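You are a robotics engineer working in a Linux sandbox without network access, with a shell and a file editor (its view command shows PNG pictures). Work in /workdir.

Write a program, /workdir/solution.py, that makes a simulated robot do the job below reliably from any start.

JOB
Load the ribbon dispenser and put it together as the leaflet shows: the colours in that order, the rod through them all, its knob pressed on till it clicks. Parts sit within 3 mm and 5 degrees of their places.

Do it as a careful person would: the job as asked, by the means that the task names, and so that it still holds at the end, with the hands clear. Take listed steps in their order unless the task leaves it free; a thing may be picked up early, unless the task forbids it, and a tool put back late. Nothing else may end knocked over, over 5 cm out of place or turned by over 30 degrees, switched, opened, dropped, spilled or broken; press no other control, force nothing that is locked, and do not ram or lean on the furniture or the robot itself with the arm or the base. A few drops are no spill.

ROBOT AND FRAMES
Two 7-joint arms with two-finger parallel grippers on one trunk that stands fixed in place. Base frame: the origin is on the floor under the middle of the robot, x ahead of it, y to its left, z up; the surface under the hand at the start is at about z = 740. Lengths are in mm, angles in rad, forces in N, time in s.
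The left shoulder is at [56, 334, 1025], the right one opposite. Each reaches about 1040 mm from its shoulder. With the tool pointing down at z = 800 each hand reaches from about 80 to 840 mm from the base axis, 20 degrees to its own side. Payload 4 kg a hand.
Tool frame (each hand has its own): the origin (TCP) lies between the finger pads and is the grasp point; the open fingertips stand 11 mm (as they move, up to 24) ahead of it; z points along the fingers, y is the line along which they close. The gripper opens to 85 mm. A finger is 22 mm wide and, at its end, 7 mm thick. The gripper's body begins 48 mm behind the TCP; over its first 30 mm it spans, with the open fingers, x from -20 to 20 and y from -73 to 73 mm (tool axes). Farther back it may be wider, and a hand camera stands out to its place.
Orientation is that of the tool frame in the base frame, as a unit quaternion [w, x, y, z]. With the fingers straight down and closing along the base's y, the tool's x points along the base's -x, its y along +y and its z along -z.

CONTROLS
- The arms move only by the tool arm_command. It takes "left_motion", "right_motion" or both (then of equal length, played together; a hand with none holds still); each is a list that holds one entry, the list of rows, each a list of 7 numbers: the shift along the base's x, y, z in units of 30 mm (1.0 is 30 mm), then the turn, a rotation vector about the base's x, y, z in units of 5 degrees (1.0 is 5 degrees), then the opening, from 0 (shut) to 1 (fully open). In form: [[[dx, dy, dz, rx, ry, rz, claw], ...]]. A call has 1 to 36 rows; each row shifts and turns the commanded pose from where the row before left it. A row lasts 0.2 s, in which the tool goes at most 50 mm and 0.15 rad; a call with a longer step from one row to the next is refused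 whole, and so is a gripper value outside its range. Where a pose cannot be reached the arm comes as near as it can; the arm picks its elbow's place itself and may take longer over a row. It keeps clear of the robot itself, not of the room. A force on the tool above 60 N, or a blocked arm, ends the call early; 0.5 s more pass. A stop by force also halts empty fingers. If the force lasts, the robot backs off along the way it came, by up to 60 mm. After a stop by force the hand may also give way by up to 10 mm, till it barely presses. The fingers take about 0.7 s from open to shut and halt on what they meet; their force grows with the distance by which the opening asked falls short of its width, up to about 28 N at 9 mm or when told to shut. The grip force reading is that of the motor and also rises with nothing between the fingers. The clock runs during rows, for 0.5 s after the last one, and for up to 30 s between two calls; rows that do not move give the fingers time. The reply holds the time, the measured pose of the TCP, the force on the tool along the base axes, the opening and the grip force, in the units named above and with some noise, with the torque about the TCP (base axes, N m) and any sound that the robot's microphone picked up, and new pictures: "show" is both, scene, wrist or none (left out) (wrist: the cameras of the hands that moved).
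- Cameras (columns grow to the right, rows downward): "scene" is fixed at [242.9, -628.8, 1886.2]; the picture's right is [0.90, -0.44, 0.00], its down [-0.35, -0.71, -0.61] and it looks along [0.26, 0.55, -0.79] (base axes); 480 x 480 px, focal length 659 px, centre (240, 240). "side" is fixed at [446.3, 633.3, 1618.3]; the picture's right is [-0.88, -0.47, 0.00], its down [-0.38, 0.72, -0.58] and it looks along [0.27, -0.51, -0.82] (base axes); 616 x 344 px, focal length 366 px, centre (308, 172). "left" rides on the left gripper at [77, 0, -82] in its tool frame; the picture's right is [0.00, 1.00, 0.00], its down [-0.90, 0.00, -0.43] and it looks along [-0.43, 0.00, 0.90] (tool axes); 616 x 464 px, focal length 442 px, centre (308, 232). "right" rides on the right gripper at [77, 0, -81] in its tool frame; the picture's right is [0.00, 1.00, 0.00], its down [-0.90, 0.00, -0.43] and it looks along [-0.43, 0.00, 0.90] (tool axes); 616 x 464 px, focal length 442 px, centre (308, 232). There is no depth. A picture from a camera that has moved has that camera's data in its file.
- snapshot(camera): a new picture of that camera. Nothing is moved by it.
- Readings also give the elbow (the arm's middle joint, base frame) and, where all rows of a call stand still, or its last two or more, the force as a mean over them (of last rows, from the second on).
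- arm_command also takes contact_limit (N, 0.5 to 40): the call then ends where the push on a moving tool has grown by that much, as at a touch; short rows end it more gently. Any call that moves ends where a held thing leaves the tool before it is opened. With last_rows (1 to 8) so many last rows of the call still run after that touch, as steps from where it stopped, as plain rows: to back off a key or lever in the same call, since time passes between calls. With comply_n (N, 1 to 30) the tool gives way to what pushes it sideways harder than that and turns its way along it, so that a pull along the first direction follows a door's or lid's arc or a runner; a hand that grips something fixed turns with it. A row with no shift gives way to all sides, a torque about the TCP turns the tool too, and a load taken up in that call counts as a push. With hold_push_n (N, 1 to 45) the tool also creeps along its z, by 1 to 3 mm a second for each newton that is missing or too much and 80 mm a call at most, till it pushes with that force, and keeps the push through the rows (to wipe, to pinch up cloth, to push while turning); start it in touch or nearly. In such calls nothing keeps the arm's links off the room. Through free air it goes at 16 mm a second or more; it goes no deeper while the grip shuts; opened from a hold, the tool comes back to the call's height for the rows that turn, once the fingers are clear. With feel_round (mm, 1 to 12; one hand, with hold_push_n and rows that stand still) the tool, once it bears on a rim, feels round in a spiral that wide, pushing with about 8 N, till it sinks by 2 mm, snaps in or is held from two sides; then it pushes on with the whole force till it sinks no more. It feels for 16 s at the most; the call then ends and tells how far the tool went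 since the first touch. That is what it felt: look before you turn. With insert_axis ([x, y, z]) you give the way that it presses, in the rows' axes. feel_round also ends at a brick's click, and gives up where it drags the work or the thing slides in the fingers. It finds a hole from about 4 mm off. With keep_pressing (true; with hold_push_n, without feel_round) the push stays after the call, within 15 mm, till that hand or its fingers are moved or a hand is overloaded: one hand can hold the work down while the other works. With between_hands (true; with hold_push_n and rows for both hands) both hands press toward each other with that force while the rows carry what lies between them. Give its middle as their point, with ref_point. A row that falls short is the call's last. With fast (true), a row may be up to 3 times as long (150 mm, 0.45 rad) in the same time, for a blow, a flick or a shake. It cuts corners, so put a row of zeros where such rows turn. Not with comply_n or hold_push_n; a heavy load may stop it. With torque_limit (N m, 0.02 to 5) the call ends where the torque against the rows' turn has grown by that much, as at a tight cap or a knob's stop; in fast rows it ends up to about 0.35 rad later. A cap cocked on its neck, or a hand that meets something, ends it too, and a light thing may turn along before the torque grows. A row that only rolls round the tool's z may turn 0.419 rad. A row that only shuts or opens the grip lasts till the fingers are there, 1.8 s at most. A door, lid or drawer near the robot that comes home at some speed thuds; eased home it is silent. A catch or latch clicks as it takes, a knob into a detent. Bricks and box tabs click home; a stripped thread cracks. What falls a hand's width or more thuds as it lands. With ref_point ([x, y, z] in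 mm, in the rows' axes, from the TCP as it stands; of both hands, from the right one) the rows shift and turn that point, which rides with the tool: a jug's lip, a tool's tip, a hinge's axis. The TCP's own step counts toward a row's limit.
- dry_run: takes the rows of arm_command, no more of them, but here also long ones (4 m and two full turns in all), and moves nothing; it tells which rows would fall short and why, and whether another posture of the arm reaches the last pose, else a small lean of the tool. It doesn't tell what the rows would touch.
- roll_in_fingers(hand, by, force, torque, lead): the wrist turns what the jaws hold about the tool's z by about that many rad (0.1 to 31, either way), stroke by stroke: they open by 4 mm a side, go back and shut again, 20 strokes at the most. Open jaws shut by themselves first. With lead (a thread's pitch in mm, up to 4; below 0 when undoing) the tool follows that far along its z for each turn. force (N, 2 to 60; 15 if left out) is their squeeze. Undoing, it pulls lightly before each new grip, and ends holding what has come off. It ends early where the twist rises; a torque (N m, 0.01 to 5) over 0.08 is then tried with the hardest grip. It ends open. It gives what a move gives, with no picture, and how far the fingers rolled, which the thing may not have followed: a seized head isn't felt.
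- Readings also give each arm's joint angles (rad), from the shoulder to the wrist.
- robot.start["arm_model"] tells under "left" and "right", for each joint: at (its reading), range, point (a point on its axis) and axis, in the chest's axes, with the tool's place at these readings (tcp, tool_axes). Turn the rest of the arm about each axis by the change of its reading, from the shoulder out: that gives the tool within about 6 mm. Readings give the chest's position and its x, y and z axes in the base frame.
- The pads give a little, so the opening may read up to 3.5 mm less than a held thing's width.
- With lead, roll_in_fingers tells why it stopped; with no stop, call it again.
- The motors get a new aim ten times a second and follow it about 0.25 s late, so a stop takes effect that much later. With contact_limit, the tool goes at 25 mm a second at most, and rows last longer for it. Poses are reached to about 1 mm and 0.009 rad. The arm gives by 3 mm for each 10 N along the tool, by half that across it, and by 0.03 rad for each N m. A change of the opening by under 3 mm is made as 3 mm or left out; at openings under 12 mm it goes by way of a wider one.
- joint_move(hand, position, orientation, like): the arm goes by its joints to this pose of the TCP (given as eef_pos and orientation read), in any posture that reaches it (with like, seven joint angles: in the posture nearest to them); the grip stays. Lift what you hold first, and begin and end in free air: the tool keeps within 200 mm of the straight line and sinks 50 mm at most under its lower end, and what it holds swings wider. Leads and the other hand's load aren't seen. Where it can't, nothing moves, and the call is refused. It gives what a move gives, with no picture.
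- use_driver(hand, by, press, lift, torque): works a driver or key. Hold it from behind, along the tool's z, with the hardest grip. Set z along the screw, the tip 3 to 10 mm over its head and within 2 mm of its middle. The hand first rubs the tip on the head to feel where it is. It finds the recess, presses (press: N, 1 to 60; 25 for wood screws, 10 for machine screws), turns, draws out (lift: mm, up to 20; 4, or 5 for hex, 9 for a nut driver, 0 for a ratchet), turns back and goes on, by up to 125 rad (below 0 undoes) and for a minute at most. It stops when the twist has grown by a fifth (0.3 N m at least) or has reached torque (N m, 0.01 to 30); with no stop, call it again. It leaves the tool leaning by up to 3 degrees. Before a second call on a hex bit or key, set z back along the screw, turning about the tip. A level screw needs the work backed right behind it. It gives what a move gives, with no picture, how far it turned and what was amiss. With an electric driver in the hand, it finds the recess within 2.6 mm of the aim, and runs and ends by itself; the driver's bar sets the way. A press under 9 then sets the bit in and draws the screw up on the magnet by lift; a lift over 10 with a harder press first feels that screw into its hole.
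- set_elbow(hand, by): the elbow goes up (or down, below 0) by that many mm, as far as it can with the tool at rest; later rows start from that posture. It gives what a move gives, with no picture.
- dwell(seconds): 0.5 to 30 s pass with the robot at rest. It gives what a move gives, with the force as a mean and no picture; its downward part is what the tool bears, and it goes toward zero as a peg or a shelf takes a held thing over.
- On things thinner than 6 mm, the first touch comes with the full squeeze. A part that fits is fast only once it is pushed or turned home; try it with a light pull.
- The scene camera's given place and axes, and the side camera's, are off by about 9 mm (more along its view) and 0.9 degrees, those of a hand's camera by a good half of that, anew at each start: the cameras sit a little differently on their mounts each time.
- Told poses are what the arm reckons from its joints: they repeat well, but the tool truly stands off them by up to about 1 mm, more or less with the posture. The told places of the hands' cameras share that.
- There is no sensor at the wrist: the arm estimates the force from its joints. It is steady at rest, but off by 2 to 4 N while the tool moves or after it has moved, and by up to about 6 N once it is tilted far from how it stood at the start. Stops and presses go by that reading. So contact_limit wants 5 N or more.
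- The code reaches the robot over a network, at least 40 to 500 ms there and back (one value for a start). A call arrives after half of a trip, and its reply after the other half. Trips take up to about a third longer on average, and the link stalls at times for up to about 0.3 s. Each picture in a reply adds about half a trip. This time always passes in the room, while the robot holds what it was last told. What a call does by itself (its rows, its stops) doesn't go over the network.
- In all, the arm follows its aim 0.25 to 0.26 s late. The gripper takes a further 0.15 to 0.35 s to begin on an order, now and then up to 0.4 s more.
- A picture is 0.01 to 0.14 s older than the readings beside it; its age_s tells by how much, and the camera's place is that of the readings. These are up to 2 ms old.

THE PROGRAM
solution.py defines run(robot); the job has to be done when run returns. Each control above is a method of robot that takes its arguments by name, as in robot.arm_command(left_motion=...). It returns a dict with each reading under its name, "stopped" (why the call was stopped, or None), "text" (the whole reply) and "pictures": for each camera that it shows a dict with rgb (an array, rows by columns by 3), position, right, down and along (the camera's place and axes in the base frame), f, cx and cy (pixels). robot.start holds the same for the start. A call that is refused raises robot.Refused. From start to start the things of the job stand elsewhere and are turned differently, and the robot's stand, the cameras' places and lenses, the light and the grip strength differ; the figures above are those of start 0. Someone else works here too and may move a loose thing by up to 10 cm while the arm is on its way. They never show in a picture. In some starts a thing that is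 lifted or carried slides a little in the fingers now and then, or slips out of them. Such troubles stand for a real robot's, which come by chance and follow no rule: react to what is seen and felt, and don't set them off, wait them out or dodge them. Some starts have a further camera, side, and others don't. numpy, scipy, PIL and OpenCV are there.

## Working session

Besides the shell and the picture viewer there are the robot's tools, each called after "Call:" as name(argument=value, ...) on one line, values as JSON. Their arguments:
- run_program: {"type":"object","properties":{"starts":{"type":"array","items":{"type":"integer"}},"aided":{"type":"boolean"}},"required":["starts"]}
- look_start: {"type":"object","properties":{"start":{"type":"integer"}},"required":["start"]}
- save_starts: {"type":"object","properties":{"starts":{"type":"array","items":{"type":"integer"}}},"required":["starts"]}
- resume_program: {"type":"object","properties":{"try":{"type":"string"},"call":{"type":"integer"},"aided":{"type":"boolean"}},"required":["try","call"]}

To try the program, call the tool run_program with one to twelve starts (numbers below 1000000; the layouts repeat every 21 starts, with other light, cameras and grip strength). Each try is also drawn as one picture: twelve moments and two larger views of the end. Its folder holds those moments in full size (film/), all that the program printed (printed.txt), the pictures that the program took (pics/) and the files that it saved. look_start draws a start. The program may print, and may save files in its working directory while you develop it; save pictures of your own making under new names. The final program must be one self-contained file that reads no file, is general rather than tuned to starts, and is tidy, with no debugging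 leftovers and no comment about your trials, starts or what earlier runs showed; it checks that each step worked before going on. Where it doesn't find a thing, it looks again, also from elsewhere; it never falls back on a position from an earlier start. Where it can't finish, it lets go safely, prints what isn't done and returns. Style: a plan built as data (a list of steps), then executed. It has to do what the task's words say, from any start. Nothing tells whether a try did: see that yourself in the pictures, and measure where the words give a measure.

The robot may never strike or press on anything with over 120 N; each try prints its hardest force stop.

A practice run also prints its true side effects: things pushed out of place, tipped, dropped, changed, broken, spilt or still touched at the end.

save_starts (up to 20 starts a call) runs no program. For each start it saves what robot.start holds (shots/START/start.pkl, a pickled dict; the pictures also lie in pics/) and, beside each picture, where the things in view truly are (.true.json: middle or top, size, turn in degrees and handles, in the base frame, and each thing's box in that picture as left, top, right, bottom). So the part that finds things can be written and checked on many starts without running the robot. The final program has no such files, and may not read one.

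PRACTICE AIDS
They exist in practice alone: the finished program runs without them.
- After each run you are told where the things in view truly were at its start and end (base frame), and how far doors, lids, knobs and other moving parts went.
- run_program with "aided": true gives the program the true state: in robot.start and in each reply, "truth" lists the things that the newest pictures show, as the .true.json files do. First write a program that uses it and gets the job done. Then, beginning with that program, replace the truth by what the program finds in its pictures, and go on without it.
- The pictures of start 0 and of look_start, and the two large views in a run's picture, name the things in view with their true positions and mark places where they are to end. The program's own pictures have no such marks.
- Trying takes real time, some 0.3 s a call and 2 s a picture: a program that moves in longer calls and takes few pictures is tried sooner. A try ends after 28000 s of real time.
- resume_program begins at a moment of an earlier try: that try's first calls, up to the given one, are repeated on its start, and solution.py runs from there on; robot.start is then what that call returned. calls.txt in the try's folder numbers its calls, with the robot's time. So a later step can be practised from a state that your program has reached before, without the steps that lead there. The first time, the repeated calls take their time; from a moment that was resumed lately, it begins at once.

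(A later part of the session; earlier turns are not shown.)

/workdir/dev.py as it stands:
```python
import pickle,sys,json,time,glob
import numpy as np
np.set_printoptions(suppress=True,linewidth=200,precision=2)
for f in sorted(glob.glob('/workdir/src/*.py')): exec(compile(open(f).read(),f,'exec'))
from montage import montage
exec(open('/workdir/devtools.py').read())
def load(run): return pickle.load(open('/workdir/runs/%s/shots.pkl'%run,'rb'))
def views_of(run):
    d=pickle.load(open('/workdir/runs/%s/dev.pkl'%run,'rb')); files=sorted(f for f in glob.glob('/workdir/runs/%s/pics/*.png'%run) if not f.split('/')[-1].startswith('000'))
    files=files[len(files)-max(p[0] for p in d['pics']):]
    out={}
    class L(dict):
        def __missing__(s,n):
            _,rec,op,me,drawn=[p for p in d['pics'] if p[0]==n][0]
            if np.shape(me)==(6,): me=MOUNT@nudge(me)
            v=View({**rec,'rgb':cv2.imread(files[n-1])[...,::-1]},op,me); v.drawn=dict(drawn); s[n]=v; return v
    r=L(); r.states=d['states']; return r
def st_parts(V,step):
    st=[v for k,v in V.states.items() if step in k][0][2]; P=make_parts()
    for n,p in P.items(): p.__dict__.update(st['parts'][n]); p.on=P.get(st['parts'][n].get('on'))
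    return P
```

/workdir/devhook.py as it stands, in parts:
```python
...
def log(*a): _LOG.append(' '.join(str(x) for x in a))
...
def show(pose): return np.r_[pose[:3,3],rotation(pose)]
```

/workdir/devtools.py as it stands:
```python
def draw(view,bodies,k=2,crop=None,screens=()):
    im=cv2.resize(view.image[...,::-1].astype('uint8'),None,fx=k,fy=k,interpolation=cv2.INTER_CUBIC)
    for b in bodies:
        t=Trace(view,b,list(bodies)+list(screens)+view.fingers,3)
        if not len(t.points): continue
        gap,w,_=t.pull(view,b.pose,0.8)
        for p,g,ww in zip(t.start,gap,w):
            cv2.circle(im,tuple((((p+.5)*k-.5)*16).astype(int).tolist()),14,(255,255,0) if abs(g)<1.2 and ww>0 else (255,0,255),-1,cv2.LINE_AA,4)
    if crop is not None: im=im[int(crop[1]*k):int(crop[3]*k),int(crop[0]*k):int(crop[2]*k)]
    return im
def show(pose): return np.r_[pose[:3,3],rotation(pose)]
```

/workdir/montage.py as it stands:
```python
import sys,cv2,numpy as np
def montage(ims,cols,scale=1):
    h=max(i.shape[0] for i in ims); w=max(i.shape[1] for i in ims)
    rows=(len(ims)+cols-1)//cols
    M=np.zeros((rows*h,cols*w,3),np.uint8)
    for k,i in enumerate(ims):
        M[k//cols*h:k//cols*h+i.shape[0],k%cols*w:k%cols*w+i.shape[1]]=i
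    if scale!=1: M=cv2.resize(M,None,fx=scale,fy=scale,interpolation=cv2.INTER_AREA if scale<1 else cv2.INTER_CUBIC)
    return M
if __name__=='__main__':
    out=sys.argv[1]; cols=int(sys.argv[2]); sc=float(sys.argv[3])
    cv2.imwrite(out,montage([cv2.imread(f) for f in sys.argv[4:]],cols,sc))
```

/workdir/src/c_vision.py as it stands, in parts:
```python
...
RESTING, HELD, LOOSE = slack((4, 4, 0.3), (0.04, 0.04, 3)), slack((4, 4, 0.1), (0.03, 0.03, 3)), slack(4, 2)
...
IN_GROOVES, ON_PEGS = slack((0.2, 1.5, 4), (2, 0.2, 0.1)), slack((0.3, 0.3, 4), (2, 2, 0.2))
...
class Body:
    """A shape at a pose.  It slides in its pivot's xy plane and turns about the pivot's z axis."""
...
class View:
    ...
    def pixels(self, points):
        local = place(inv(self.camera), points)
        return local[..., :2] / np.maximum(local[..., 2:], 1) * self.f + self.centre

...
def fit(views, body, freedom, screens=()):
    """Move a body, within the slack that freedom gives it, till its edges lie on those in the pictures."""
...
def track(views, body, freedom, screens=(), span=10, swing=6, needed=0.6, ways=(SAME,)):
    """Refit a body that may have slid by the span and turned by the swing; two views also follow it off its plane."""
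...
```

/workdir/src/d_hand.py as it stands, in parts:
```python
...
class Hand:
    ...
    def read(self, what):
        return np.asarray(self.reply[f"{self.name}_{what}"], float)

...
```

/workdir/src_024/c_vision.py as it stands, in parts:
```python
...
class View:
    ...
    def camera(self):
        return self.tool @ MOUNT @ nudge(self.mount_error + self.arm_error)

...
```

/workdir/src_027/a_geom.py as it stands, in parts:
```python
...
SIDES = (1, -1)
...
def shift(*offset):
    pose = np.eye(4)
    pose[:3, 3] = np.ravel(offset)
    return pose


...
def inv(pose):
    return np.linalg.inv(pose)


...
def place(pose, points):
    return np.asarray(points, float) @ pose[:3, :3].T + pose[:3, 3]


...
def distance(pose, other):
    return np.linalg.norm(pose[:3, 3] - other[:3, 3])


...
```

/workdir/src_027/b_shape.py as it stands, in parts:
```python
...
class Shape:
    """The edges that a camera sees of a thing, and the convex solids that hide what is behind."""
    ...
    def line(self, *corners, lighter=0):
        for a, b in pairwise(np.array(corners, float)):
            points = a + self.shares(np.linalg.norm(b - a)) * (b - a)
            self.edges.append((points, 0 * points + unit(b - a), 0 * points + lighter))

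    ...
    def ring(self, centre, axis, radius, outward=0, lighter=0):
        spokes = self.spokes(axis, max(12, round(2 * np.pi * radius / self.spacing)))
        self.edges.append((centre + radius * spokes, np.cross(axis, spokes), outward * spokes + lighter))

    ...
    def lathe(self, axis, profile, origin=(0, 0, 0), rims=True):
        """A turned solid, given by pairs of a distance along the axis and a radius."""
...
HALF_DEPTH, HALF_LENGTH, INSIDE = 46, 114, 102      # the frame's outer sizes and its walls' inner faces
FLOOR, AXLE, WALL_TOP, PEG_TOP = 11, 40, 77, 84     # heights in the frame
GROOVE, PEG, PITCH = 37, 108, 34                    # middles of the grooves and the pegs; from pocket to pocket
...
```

View /workdir/runs/028_start9/film.png

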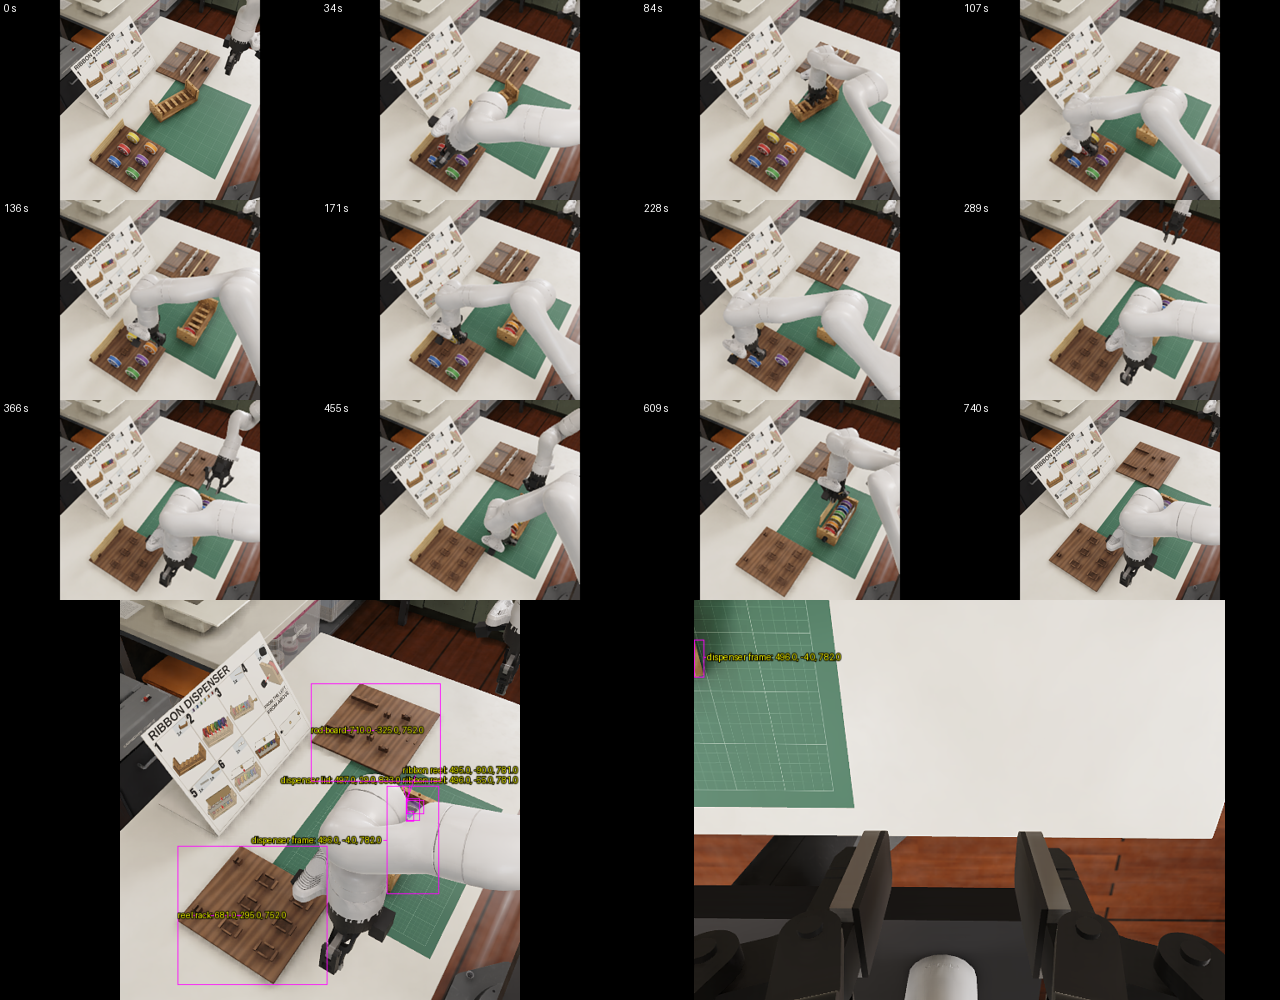

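```bash
cd /workdir && python montage.py v/a.png 2 1 runs/028_start9/f059.jpg runs/028_start9/f060.jpg runs/028_start9/f066.jpg runs/028_start14/f058.jpg
```

```text
(no output)
```

View /workdir/v/a.png

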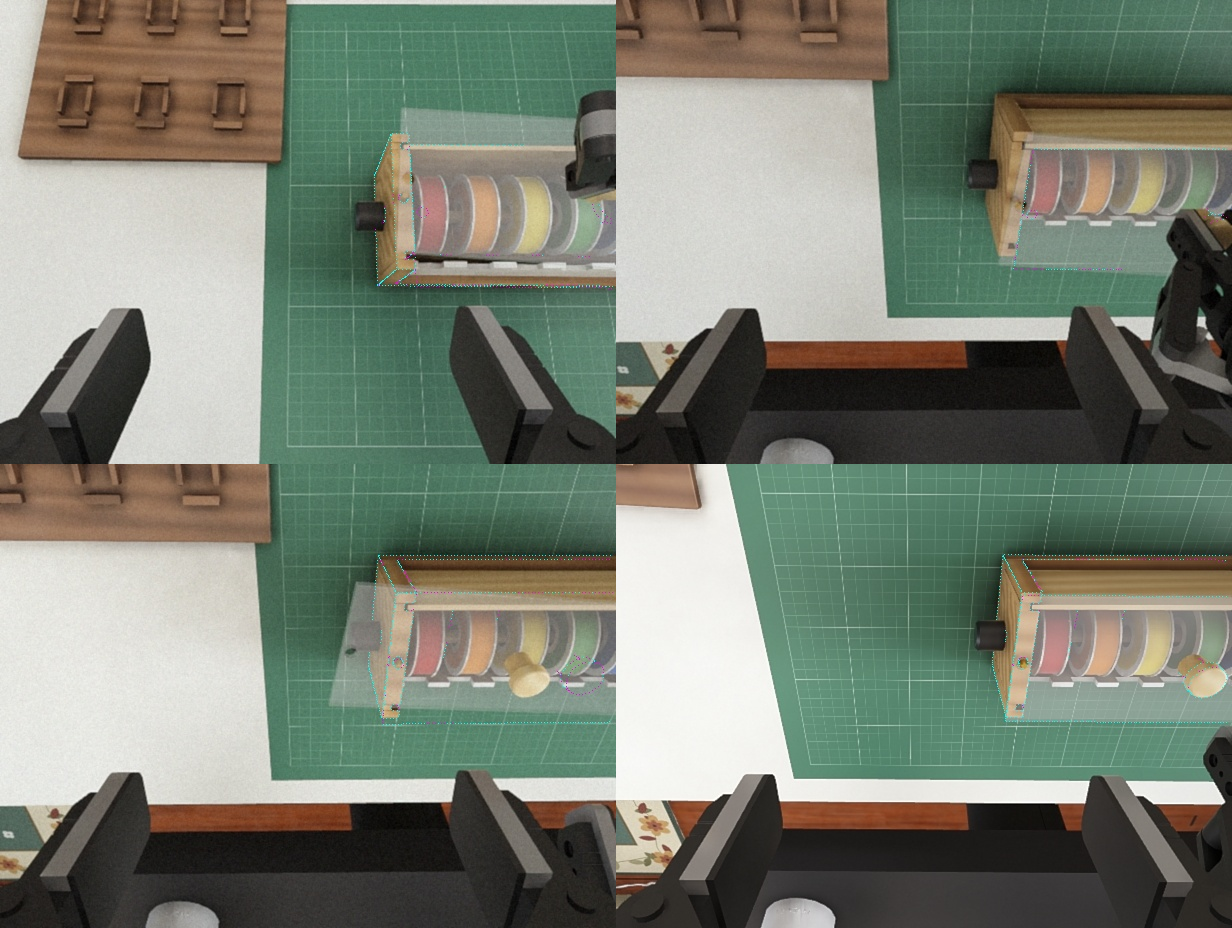

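```bash
cd /workdir && for a in 028_start20 028_start9 028_start12 028_start15; do echo "## $a"; grep -v '^  view' runs/$a/log.txt | grep -B4 -A0 'TROUBLE.*slipped' | sed -E 's/ +/ /g; s/ ?T \[[^]]*\]//; s/ J \[[^]]*\]//; s/\[ /[/g; s/ r\[[^]]*\]//' | cut -c1-190;  grep -v '^  view' runs/$a/log.txt | grep -A22 'TROUBLE.*slipped' | grep 'fit' | grep -v frame | sed -E 's/ +/ /g' | cut -c1-100; done
```

```text
## 028_start20
 c191 t368 r n1 d[-1.2 -1.6 -35.3] @ [704.5, -226.0, 828.6] F [0.5, -1.5, -1.6] o 20.0 
 c192 t370 r n5 d[-0. 0. -35.] @ [704.6, -225.8, 793.7] F [1.3, -2.1, 0.5] o 20.0 {'contact_limit': 8} 
 c193 t371 r n1 d[0. 0. 0.] @ [704.6, -225.8, 794.1] F [1.2, -2.0, 0.7] o 4.0 
 c194 t373 r n6 d[0. 0.2 87.6] @ [704.8, -226.9, 880.9] F [-0.5, -1.7, -1.6] o 0.0 
!! TROUBLE the guide slipped out of the fingers
 fit p40 guide OK m0.86 n604 [ 705.39 -222.98 747.22 -0.04 0.63 -0.19] moved [-0.5 -0.29 -1.88 -0.4 
 fit p41 guide OK m0.96 n314 [ 704.97 -223.92 747.34 -0.04 0.62 -0.17] moved [-0.42 -0.94 0.11 0. -0
 fit p43 guide OK m0.88 n368 [464.26 0.47 832.05 0.17 0.41 0.12] moved [1.27 1.89 0.73 0.21 0.17 0.1
## 028_start9
 c206 t477 r n1 d[-2.5 -1.3 -35.3] @ [704.7, -326.6, 829.8] F [0.2, 0.4, -0.2] o 19.8 
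 c207 t479 r n5 d[0. -0. -34.7] @ [705.4, -327.5, 795.9] F [-0.1, 0.1, 0.3] o 19.8 {'contact_limit': 8} 
 c208 t481 r n1 d[0. 0. 0.] @ [705.3, -327.6, 795.9] F [-0.2, 0.1, 0.7] o 3.8 
 c209 t482 r n6 d[-0. -0.2 87.5] @ [705.6, -326.6, 851.7] F [1.2, 0.2, -0.3] o 0.0 ['stopped in row 4 (right hand): the held thing left the tool; the commanded pose is now the measured one']
!! TROUBLE the guide slipped out of the fingers
 fit p42 guide OK m0.93 n727 [ 707.66 -325.63 748.59 0.09 -0.1 -0.07] moved [ 0.18 -0.18 0.66 -0.22 
 fit p43 guide OK m0.94 n239 [ 705.19 -330.72 748.76 0.1 -0.1 -0.1 ] moved [-2.46 -5.1 0.18 0. -0. -
 fit p45 guide OK m0.89 n389 [464.4 0.54 829.71 -0.11 0.65 -0.33] moved [ 1.54 3.98 -1.53 0.04 0.41 
## 028_start12
 c149 t307 r n5 d[0. 0. -35.] @ [657.6, -324.6, 777.2] F [1.4, -1.5, -0.1] o 35.6 {'contact_limit': 8} 
 c150 t308 r n1 d[0. 0. 0.] @ [657.8, -324.3, 777.5] F [-0.4, -0.4, -1.0] o 22.0 
 c151 t311 r n7 d[0.6 0.8 92.1] @ [658.8, -323.0, 870.8] F [-0.8, -0.5, -0.2] o 22.0 
 c152 t313 r n17 d[-262.9 323.1 -88.4] @ [521.6, -155.3, 870.4] F [0.3, -0.3, -0.2] o 0.0 ['stopped in row 8 (right hand): the held thing left the tool; the commanded pose is now the measure
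!! TROUBLE the knob slipped out of the fingers
--
 c265 t525 l n5 d[0.4 -0. -35. ] @ [742.4, 330.3, 822.8] F [0.4, -0.2, 1.5] o 19.6 {'contact_limit': 8} 
 c266 t526 l n1 d[0. 0. 0.] @ [742.5, 330.4, 823.2] F [0.4, -0.3, 1.7] o 4.0 
 c267 t528 l n6 d[-0.5 -0.4 88.9] @ [742.3, 330.6, 912.0] F [0.5, -0.1, -1.8] o 4.0 
 c268 t531 l n14 d[-205.5 -330.6 -4.3] @ [610.7, 119.7, 912.4] F [-1.1, 1.3, -0.2] o 0.0 ['stopped in row 9 (left hand): the held thing left the tool; the commanded pose is now the measured 
!! TROUBLE the panel slipped out of the fingers
 fit p35 knob OK m0.86 n251 [ 421.69 -321.78 751.95 -30.88 -177.21 1.3 ] moved [ -0.93 20.12 0.44 -1
 fit p37 knob OK m0.65 n248 [ 433.72 -315.8 752.46 103.31 -147.07 -0.81] moved [ 1.18 20.21 -4.27 -1
 fit p38 knob OK m0.46 n127 [ 435.35 -315.88 752.36 0.55 0.3 72.19] moved [ 0.48 -1.56 -0.09 0. 0.02
 fit p58 panel OK m0.86 n622 [586.73 118.64 749.77 -0.76 89.88 7.5 ] moved [ 0.52 0.12 -0. 0. 0.34 0
 fit p61 panel OK m0.82 n622 [586.99 118.58 749.93 -0.73 89.71 7.54] moved [-0.17 -0.03 0.3 -0.03 0.
## 028_start15
 c158 t315 l n1 d[0.3 0.9 -35.3] @ [392.3, 11.3, 801.5] F [2.7, -0.2, 0.2] o 35.6 
 c159 t317 l n5 d[0. -0. -35.] @ [392.8, 11.4, 766.6] F [2.0, 0.1, 2.6] o 35.6 {'contact_limit': 8} 
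 c160 t318 l n1 d[0. 0. 0.] @ [392.6, 11.3, 766.5] F [1.8, 0.2, 2.7] o 21.2 
 c161 t320 l n9 d[0.6 -0.7 123.6] @ [393.0, 10.6, 852.6] F [1.2, -0.1, -1.2] o 0.0 ['stopped in row 7 (left hand): the held thing left the tool; the commanded pose is now the measured one']
!! TROUBLE the knob slipped out of the fingers
 fit p37 knob OK m0.66 n246 [ 403.27 105.61 748.22 -132.06 120.77 -1.46] moved [ -2.38 20.3 -10.7 17
 fit p38 knob OK m0.49 n116 [383.8 104.73 747.76 121.29 131.72 1.62] moved [ 0.86 19.48 0.01 -180. 0
```

```bash
cd /workdir && grep -v '^  view' runs/028_start15/log.txt | sed -n '/TROUBLE.*slipped/,/== slot in the guide/p' | grep -E 'fit|==|!!|stopped' | grep -v 'frame OK' | sed -E 's/ +/ /g; s/ ?T \[[^]]*\]//; s/ J \[[^]]*\]//; s/\[ /[/g' | cut -c1-150; python montage.py v/a.png 3 0.7 runs/028_start15/f03[5-9].jpg runs/028_start15/f040.jpg
```

```text
!! TROUBLE the knob slipped out of the fingers
== recover press the knob on#161
 fit p37 knob OK m0.66 n246 [403.27 105.61 748.22 -132.06 120.77 -1.46] moved [-2.38 20.3 -10.7 179.31 -0.23 0.01]
== press the knob on (call 173, t348)
 fit p38 knob OK m0.49 n116 [383.8 104.73 747.76 121.29 131.72 1.62] moved [0.86 19.48 0.01 -180. 0.61 0.01]
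!! TROUBLE the knob lies the other way round
== recover press the knob on#176
== press the knob on (call 178, t358)
 fit p39 knob OK m0.51 n113 [383.93 104.65 747.75 1.14 -1.03 -85.05] moved [0.09 0.12 -0.01 -0. 0.01 0.23]
 c183 t368 l n5 d[-0. 0. -35.] r[0. 0. 0.] @ [405.7, 107.1, 764.9] F [1.8, -1.3, 4.4] o 36.4 {'contact_limit': 8} ["stopped in row 5 (left hand): the 
!! TROUBLE the knob is not free to be gripped
== recover press the knob on#183
 fit p42 knob OK m0.69 n247 [385.84 104.22 747.57 2.22 -1.99 -85.72] moved [-0.33 1.61 -1.74 -0.23 -0.01 -0.48]
== press the knob on (call 191, t379)
 fit p43 knob OK m0.55 n118 [383.66 104.47 747.58 2.23 -1.97 -85.04] moved [-0.41 -2.16 0.11 -0. 0.03 0.68]
 fit p44 knob FAIL m0.29 n91 [499.39 122.35 874.88 -0.04 -0.17 -0.06] moved [0. -0. 0. 0. 0. -0.]
 fit p44 knob OK m0.48 n94 [499.26 108.57 897.25 -20.04 -0.16 -0.09] moved [-0.05 -13.79 22.37 -20. 0. 0. ]
!! TROUBLE the knob did not click
== recover press the knob on#252
 fit p49 knob OK m0.80 n60 [487.3 -47.01 770.38 -179.2 4.06 0.06] moved [-23.65 9.57 15.47 -179.33 4.72 0.05]
 fit p52 knob OK m0.94 n220 [479.34 140.3 759.32 -59.14 -81.54 82.77] moved [-1.9 5.07 0.43 0.78 0. -0.73]
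== press the knob on (call 275, t525)
 fit p53 knob OK m0.56 n108 [478.71 139.92 759.37 -89.42 -11.78 13.27] moved [-0.7 -0.04 -0.19 0. 0.03 -0. ]
 fit p54 knob OK m0.92 n113 [392.71 -2.41 751.03 -0.03 0. -0.01] moved [-2.45 -2.82 -0.04 -0. 0. -0.39]
 fit p55 knob OK m0.81 n120 [392.73 0.38 751.12 -0.03 0. 0.06] moved [0.03 2.8 0.09 0. -0. 0.07]
 fit p56 knob OK m0.80 n97 [499.73 137.2 874.27 0.03 -0.14 0.18] moved [0.01 1.17 -0.63 0.06 -0. 0. ]
 fit p57 knob OK m0.88 n111 [501.03 124.07 780.13 -0.02 -0. 0.24] moved [-0.45 -0.47 -0.01 -0. -0. 0.01]
== slot in the guide (call 314, t599)
```

View /workdir/v/a.png

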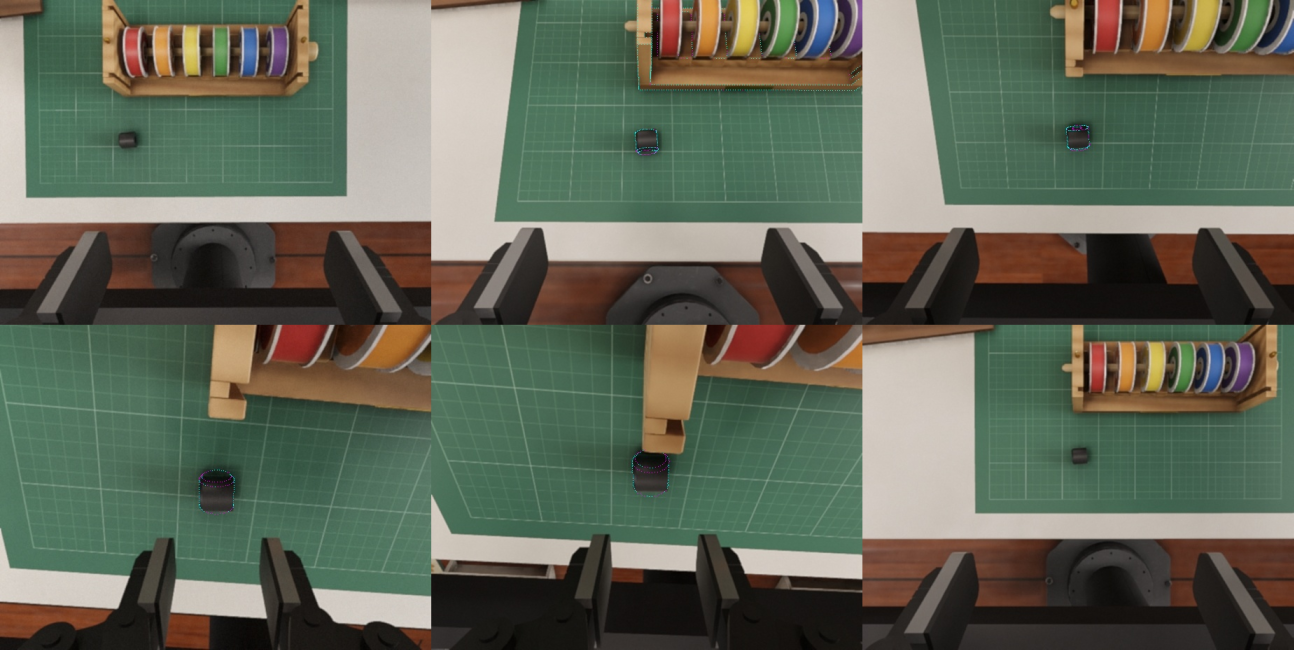

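```bash
cd /workdir && cat > t4.py <<'E'
from dev import *
V=views_of('028_start15'); ims=[]
for n in (35,36,37,38,39,40,41,42,43):
    v=V[n]; p=v.pixels(np.array([393.,105,750])); d=np.linalg.norm(v.camera[:3,3]-[393,105,750]); r=int(24*442/d)
    x,y=p.astype(int); im=cv2.imread(sorted(f for f in glob.glob('runs/028_start15/pics/*.png') if '/000' not in f)[n-1])
    im=cv2.resize(im[y-r:y+r,x-r:x+r],(250,250),interpolation=cv2.INTER_CUBIC); im=np.clip(im*1.8,0,255).astype('uint8'); cv2.putText(im,str(n),(5,20),0,.7,(0,0,255),2); ims.append(im); print(n,v.camera[:3,3])
ims.append(0*ims[0]); cv2.imwrite('v/a.png',np.vstack([np.hstack(ims[:5]),np.hstack(ims[5:])]))
E
python t4.py
```

```text
35 [ 371.31  -11.36 1162.1 ]
36 [ 299.52  105.08 1036.22]
37 [ 463.72  104.88 1042.68]
38 [474.37 113.12 919.07]
39 [505.17 117.24 892.88]
40 [ 356.98  107.06 1163.29]
41 [ 321.38  107.36 1034.91]
42 [ 464.35  107.25 1034.47]
43 [506.   116.52 895.81]
```

View /workdir/v/a.png

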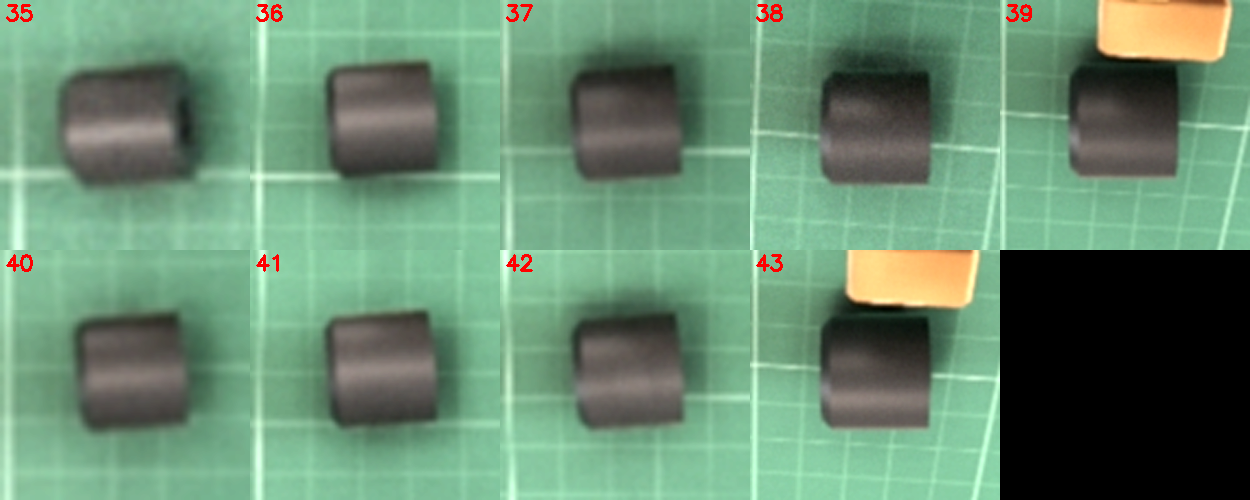

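```bash
cd /workdir
cat > t5.py <<'E'
from dev import *
import re
def mk(pol,hs,os_):
    shape=Shape(os_)
    for s in SIDES:
        shape.line((s*HALF_DEPTH,-114.4,2.8),(s*HALF_DEPTH,114.4,2.8),lighter=-s*X*pol)
        shape.line((-HALF_DEPTH,s*114.4,2.8),(HALF_DEPTH,s*114.4,2.8),lighter=-s*Y*pol)
        shape.ring((0,s*PEG,2.8),Z,3.4,outward=pol)
    shape.spacing=hs
    shape.lathe(Z,[(3,7),(19,7)],rims=False); shape.lathe(Z,[(19.5,11),(25.5,11)])
    return shape
ims=[]
for run in ['028_start9','028_start14','028_start16','028_start17','028_start18','027_start10','027_start11','027_start13','027_start7']:
    V=views_of(run); L=open('runs/%s/log.txt'%run).read(); L=L[L.index('== put the lid'):]
    if 'recover' in L: L=L[:L.index('== recover')]
    n=int(re.findall(r'fit p(\d+) lid',L)[-1]); v=V[n]; fr=v.drawn['frame']; out=[]
    for pol,hs,os_ in ((0,2,2),(0,.8,4),(1,.8,4),(1,1,3)):
        b=Body(mk(pol,hs,os_),fr@shift(0,0,WALL_TOP)); fit([v],b,ON_PEGS); a=(b.match,show(inv(fr)@b.pose)[2]-77)
        b.pose=fr@shift(0,0,WALL_TOP); track([v],b,ON_PEGS,span=4,swing=2,needed=0); e=show(inv(fr@shift(0,0,77))@b.pose)
        out.append('%.2f z%+.1f/%.2f d%.1f'%(*a,b.match,np.linalg.norm(e[:3])))
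    print(run,' | '.join(out))
    if len(ims)<4:
        b=Body(mk(1,.8,4),fr@shift(0,0,WALL_TOP)); fit([v],b,ON_PEGS); x,y=v.pixels(place(b.pose,(0,0,15))).astype(int)
        ims.append(cv2.resize(draw(v,[b],5,(x-40,y-35,x+30,y+35)),(350,350)))
cv2.imwrite('v/a.png',np.hstack(ims))
E
python t5.py
```

```text
028_start9 0.65 z-0.1/0.65 d0.3 | 0.38 z+0.3/0.42 d3.0 | 0.41 z-2.9/0.41 d2.9 | 0.45 z-2.4/0.45 d2.4
028_start14 0.90 z+0.7/0.93 d3.0 | 0.89 z-0.7/0.89 d1.4 | 0.89 z-0.7/0.89 d1.4 | 0.91 z-0.8/0.91 d1.5
028_start16 0.90 z-0.9/0.90 d1.0 | 0.84 z-1.0/0.84 d1.1 | 0.84 z-1.0/0.84 d1.1 | 0.86 z-1.0/0.86 d1.1
028_start17 0.84 z+2.1/0.84 d2.2 | 0.81 z+0.3/0.81 d0.8 | 0.80 z+0.2/0.80 d0.8 | 0.86 z+0.4/0.86 d0.8
028_start18 0.93 z-0.1/0.93 d0.6 | 0.88 z-0.5/0.88 d0.8 | 0.88 z-0.5/0.88 d0.8 | 0.89 z-0.4/0.89 d0.8
027_start10 0.89 z+0.1/0.89 d0.7 | 0.81 z-1.1/0.81 d1.4 | 0.81 z-1.1/0.81 d1.4 | 0.87 z-1.0/0.87 d1.5
027_start11 0.90 z-1.6/0.90 d1.6 | 0.85 z-1.6/0.85 d1.6 | 0.85 z-1.6/0.85 d1.6 | 0.85 z-1.6/0.85 d1.6
027_start13 0.95 z+0.2/0.95 d0.5 | 0.89 z-0.4/0.89 d0.8 | 0.89 z-0.4/0.89 d0.8 | 0.94 z-0.3/0.94 d0.8
027_start7 0.93 z+0.7/0.93 d0.7 | 0.90 z+0.2/0.90 d0.6 | 0.89 z+0.2/0.89 d0.6 | 0.90 z+0.3/0.90 d0.6
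```

View /workdir/v/a.png

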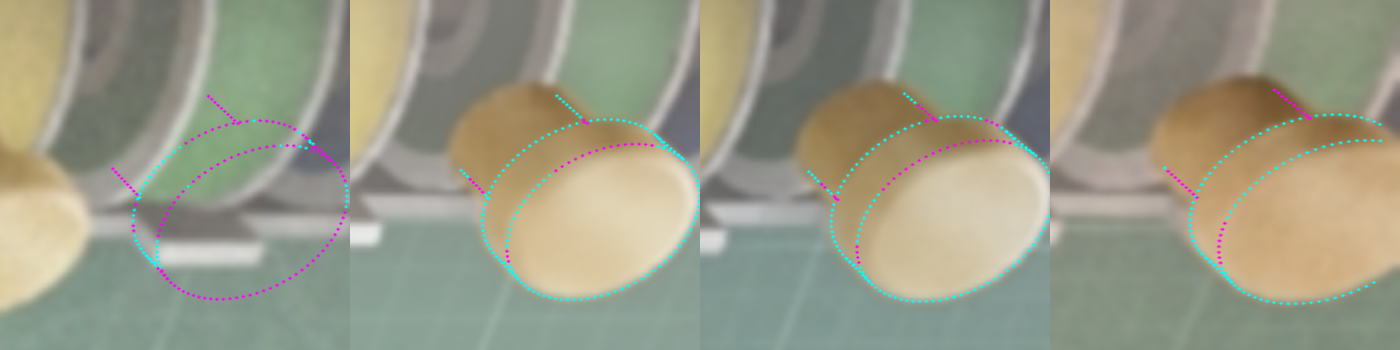

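```bash
cd /workdir && cat > t5.py <<'E'
from dev import *
import re
def mk(r=7,top=10,zt=26,z0=19.5,z1=25.5,R=11):
    shape=Shape(3)
    for s in SIDES:
        shape.line((s*HALF_DEPTH,-114.4,2.8),(s*HALF_DEPTH,114.4,2.8),lighter=-s*X)
        shape.line((-HALF_DEPTH,s*114.4,2.8),(HALF_DEPTH,s*114.4,2.8),lighter=-s*Y)
        shape.ring((0,s*PEG,2.8),Z,3.4,outward=1)
    shape.spacing=1
    shape.lathe(Z,[(3,r),(z0,r),(z0,R),(z1,R)],rims=False)
    for z,q in ((3,r),(z0,R),(zt,top)): shape.ring(z*Z,Z,q)
    return shape
D=[]
for run in ['028_start14','028_start16','028_start17','028_start18','027_start10','027_start11','027_start13','027_start7']:
    V=views_of(run); L=open('runs/%s/log.txt'%run).read(); L=L[L.index('== put the lid'):]
    if 'recover' in L: L=L[:L.index('== recover')]
    ns=[int(n) for n in re.findall(r'fit p(\d+) lid',L)]
    D.append((V[ns[0]],V[ns[0]].drawn['?'] if '?' in V[ns[0]].drawn else V[ns[0]].drawn['lid'],RESTING)); v=V[ns[-1]]; D.append((v,v.drawn['frame']@shift(0,0,77),ON_PEGS))
def sc(p):
    sh=mk(**p); m=[]
    for v,pose,fr in D:
        b=Body(sh,pose); fit([v],b,fr); m.append(b.match)
    return np.mean(m),np.array(m)
p=dict(r=7.8,top=10.5,zt=26,z0=19.5,z1=25,R=11); best=sc(p)[0]
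for it in range(3):
    for k in p:
        for d in (.4,-.4):
            q={**p,k:p[k]+d}; s=sc(q)[0]
            if s>best+1e-3: p,best=q,s
print(p,sc(p))
ims=[]
for v,pose,fr in D[:4]:
    b=Body(mk(**p),pose); fit([v],b,fr); x,y=v.pixels(place(b.pose,(0,0,15))).astype(int); r=int(24*442/distance(v.camera,pose))
    ims.append(cv2.resize(draw(v,[b],5,(x-r,y-r,x+r,y+r)),(300,300)))
cv2.imwrite('v/a.png',np.hstack(ims))
E
python t5.py
```

```text
{'r': 7.8, 'top': 10.9, 'zt': 25.6, 'z0': 19.1, 'z1': 25, 'R': 11} (np.float64(0.9235194078093494), array([0.91, 0.94, 0.86, 0.89, 0.96, 0.93, 0.92, 0.96, 0.91, 0.95, 0.87, 0.89, 0.92, 0.96, 0.96, 0.95]))
```

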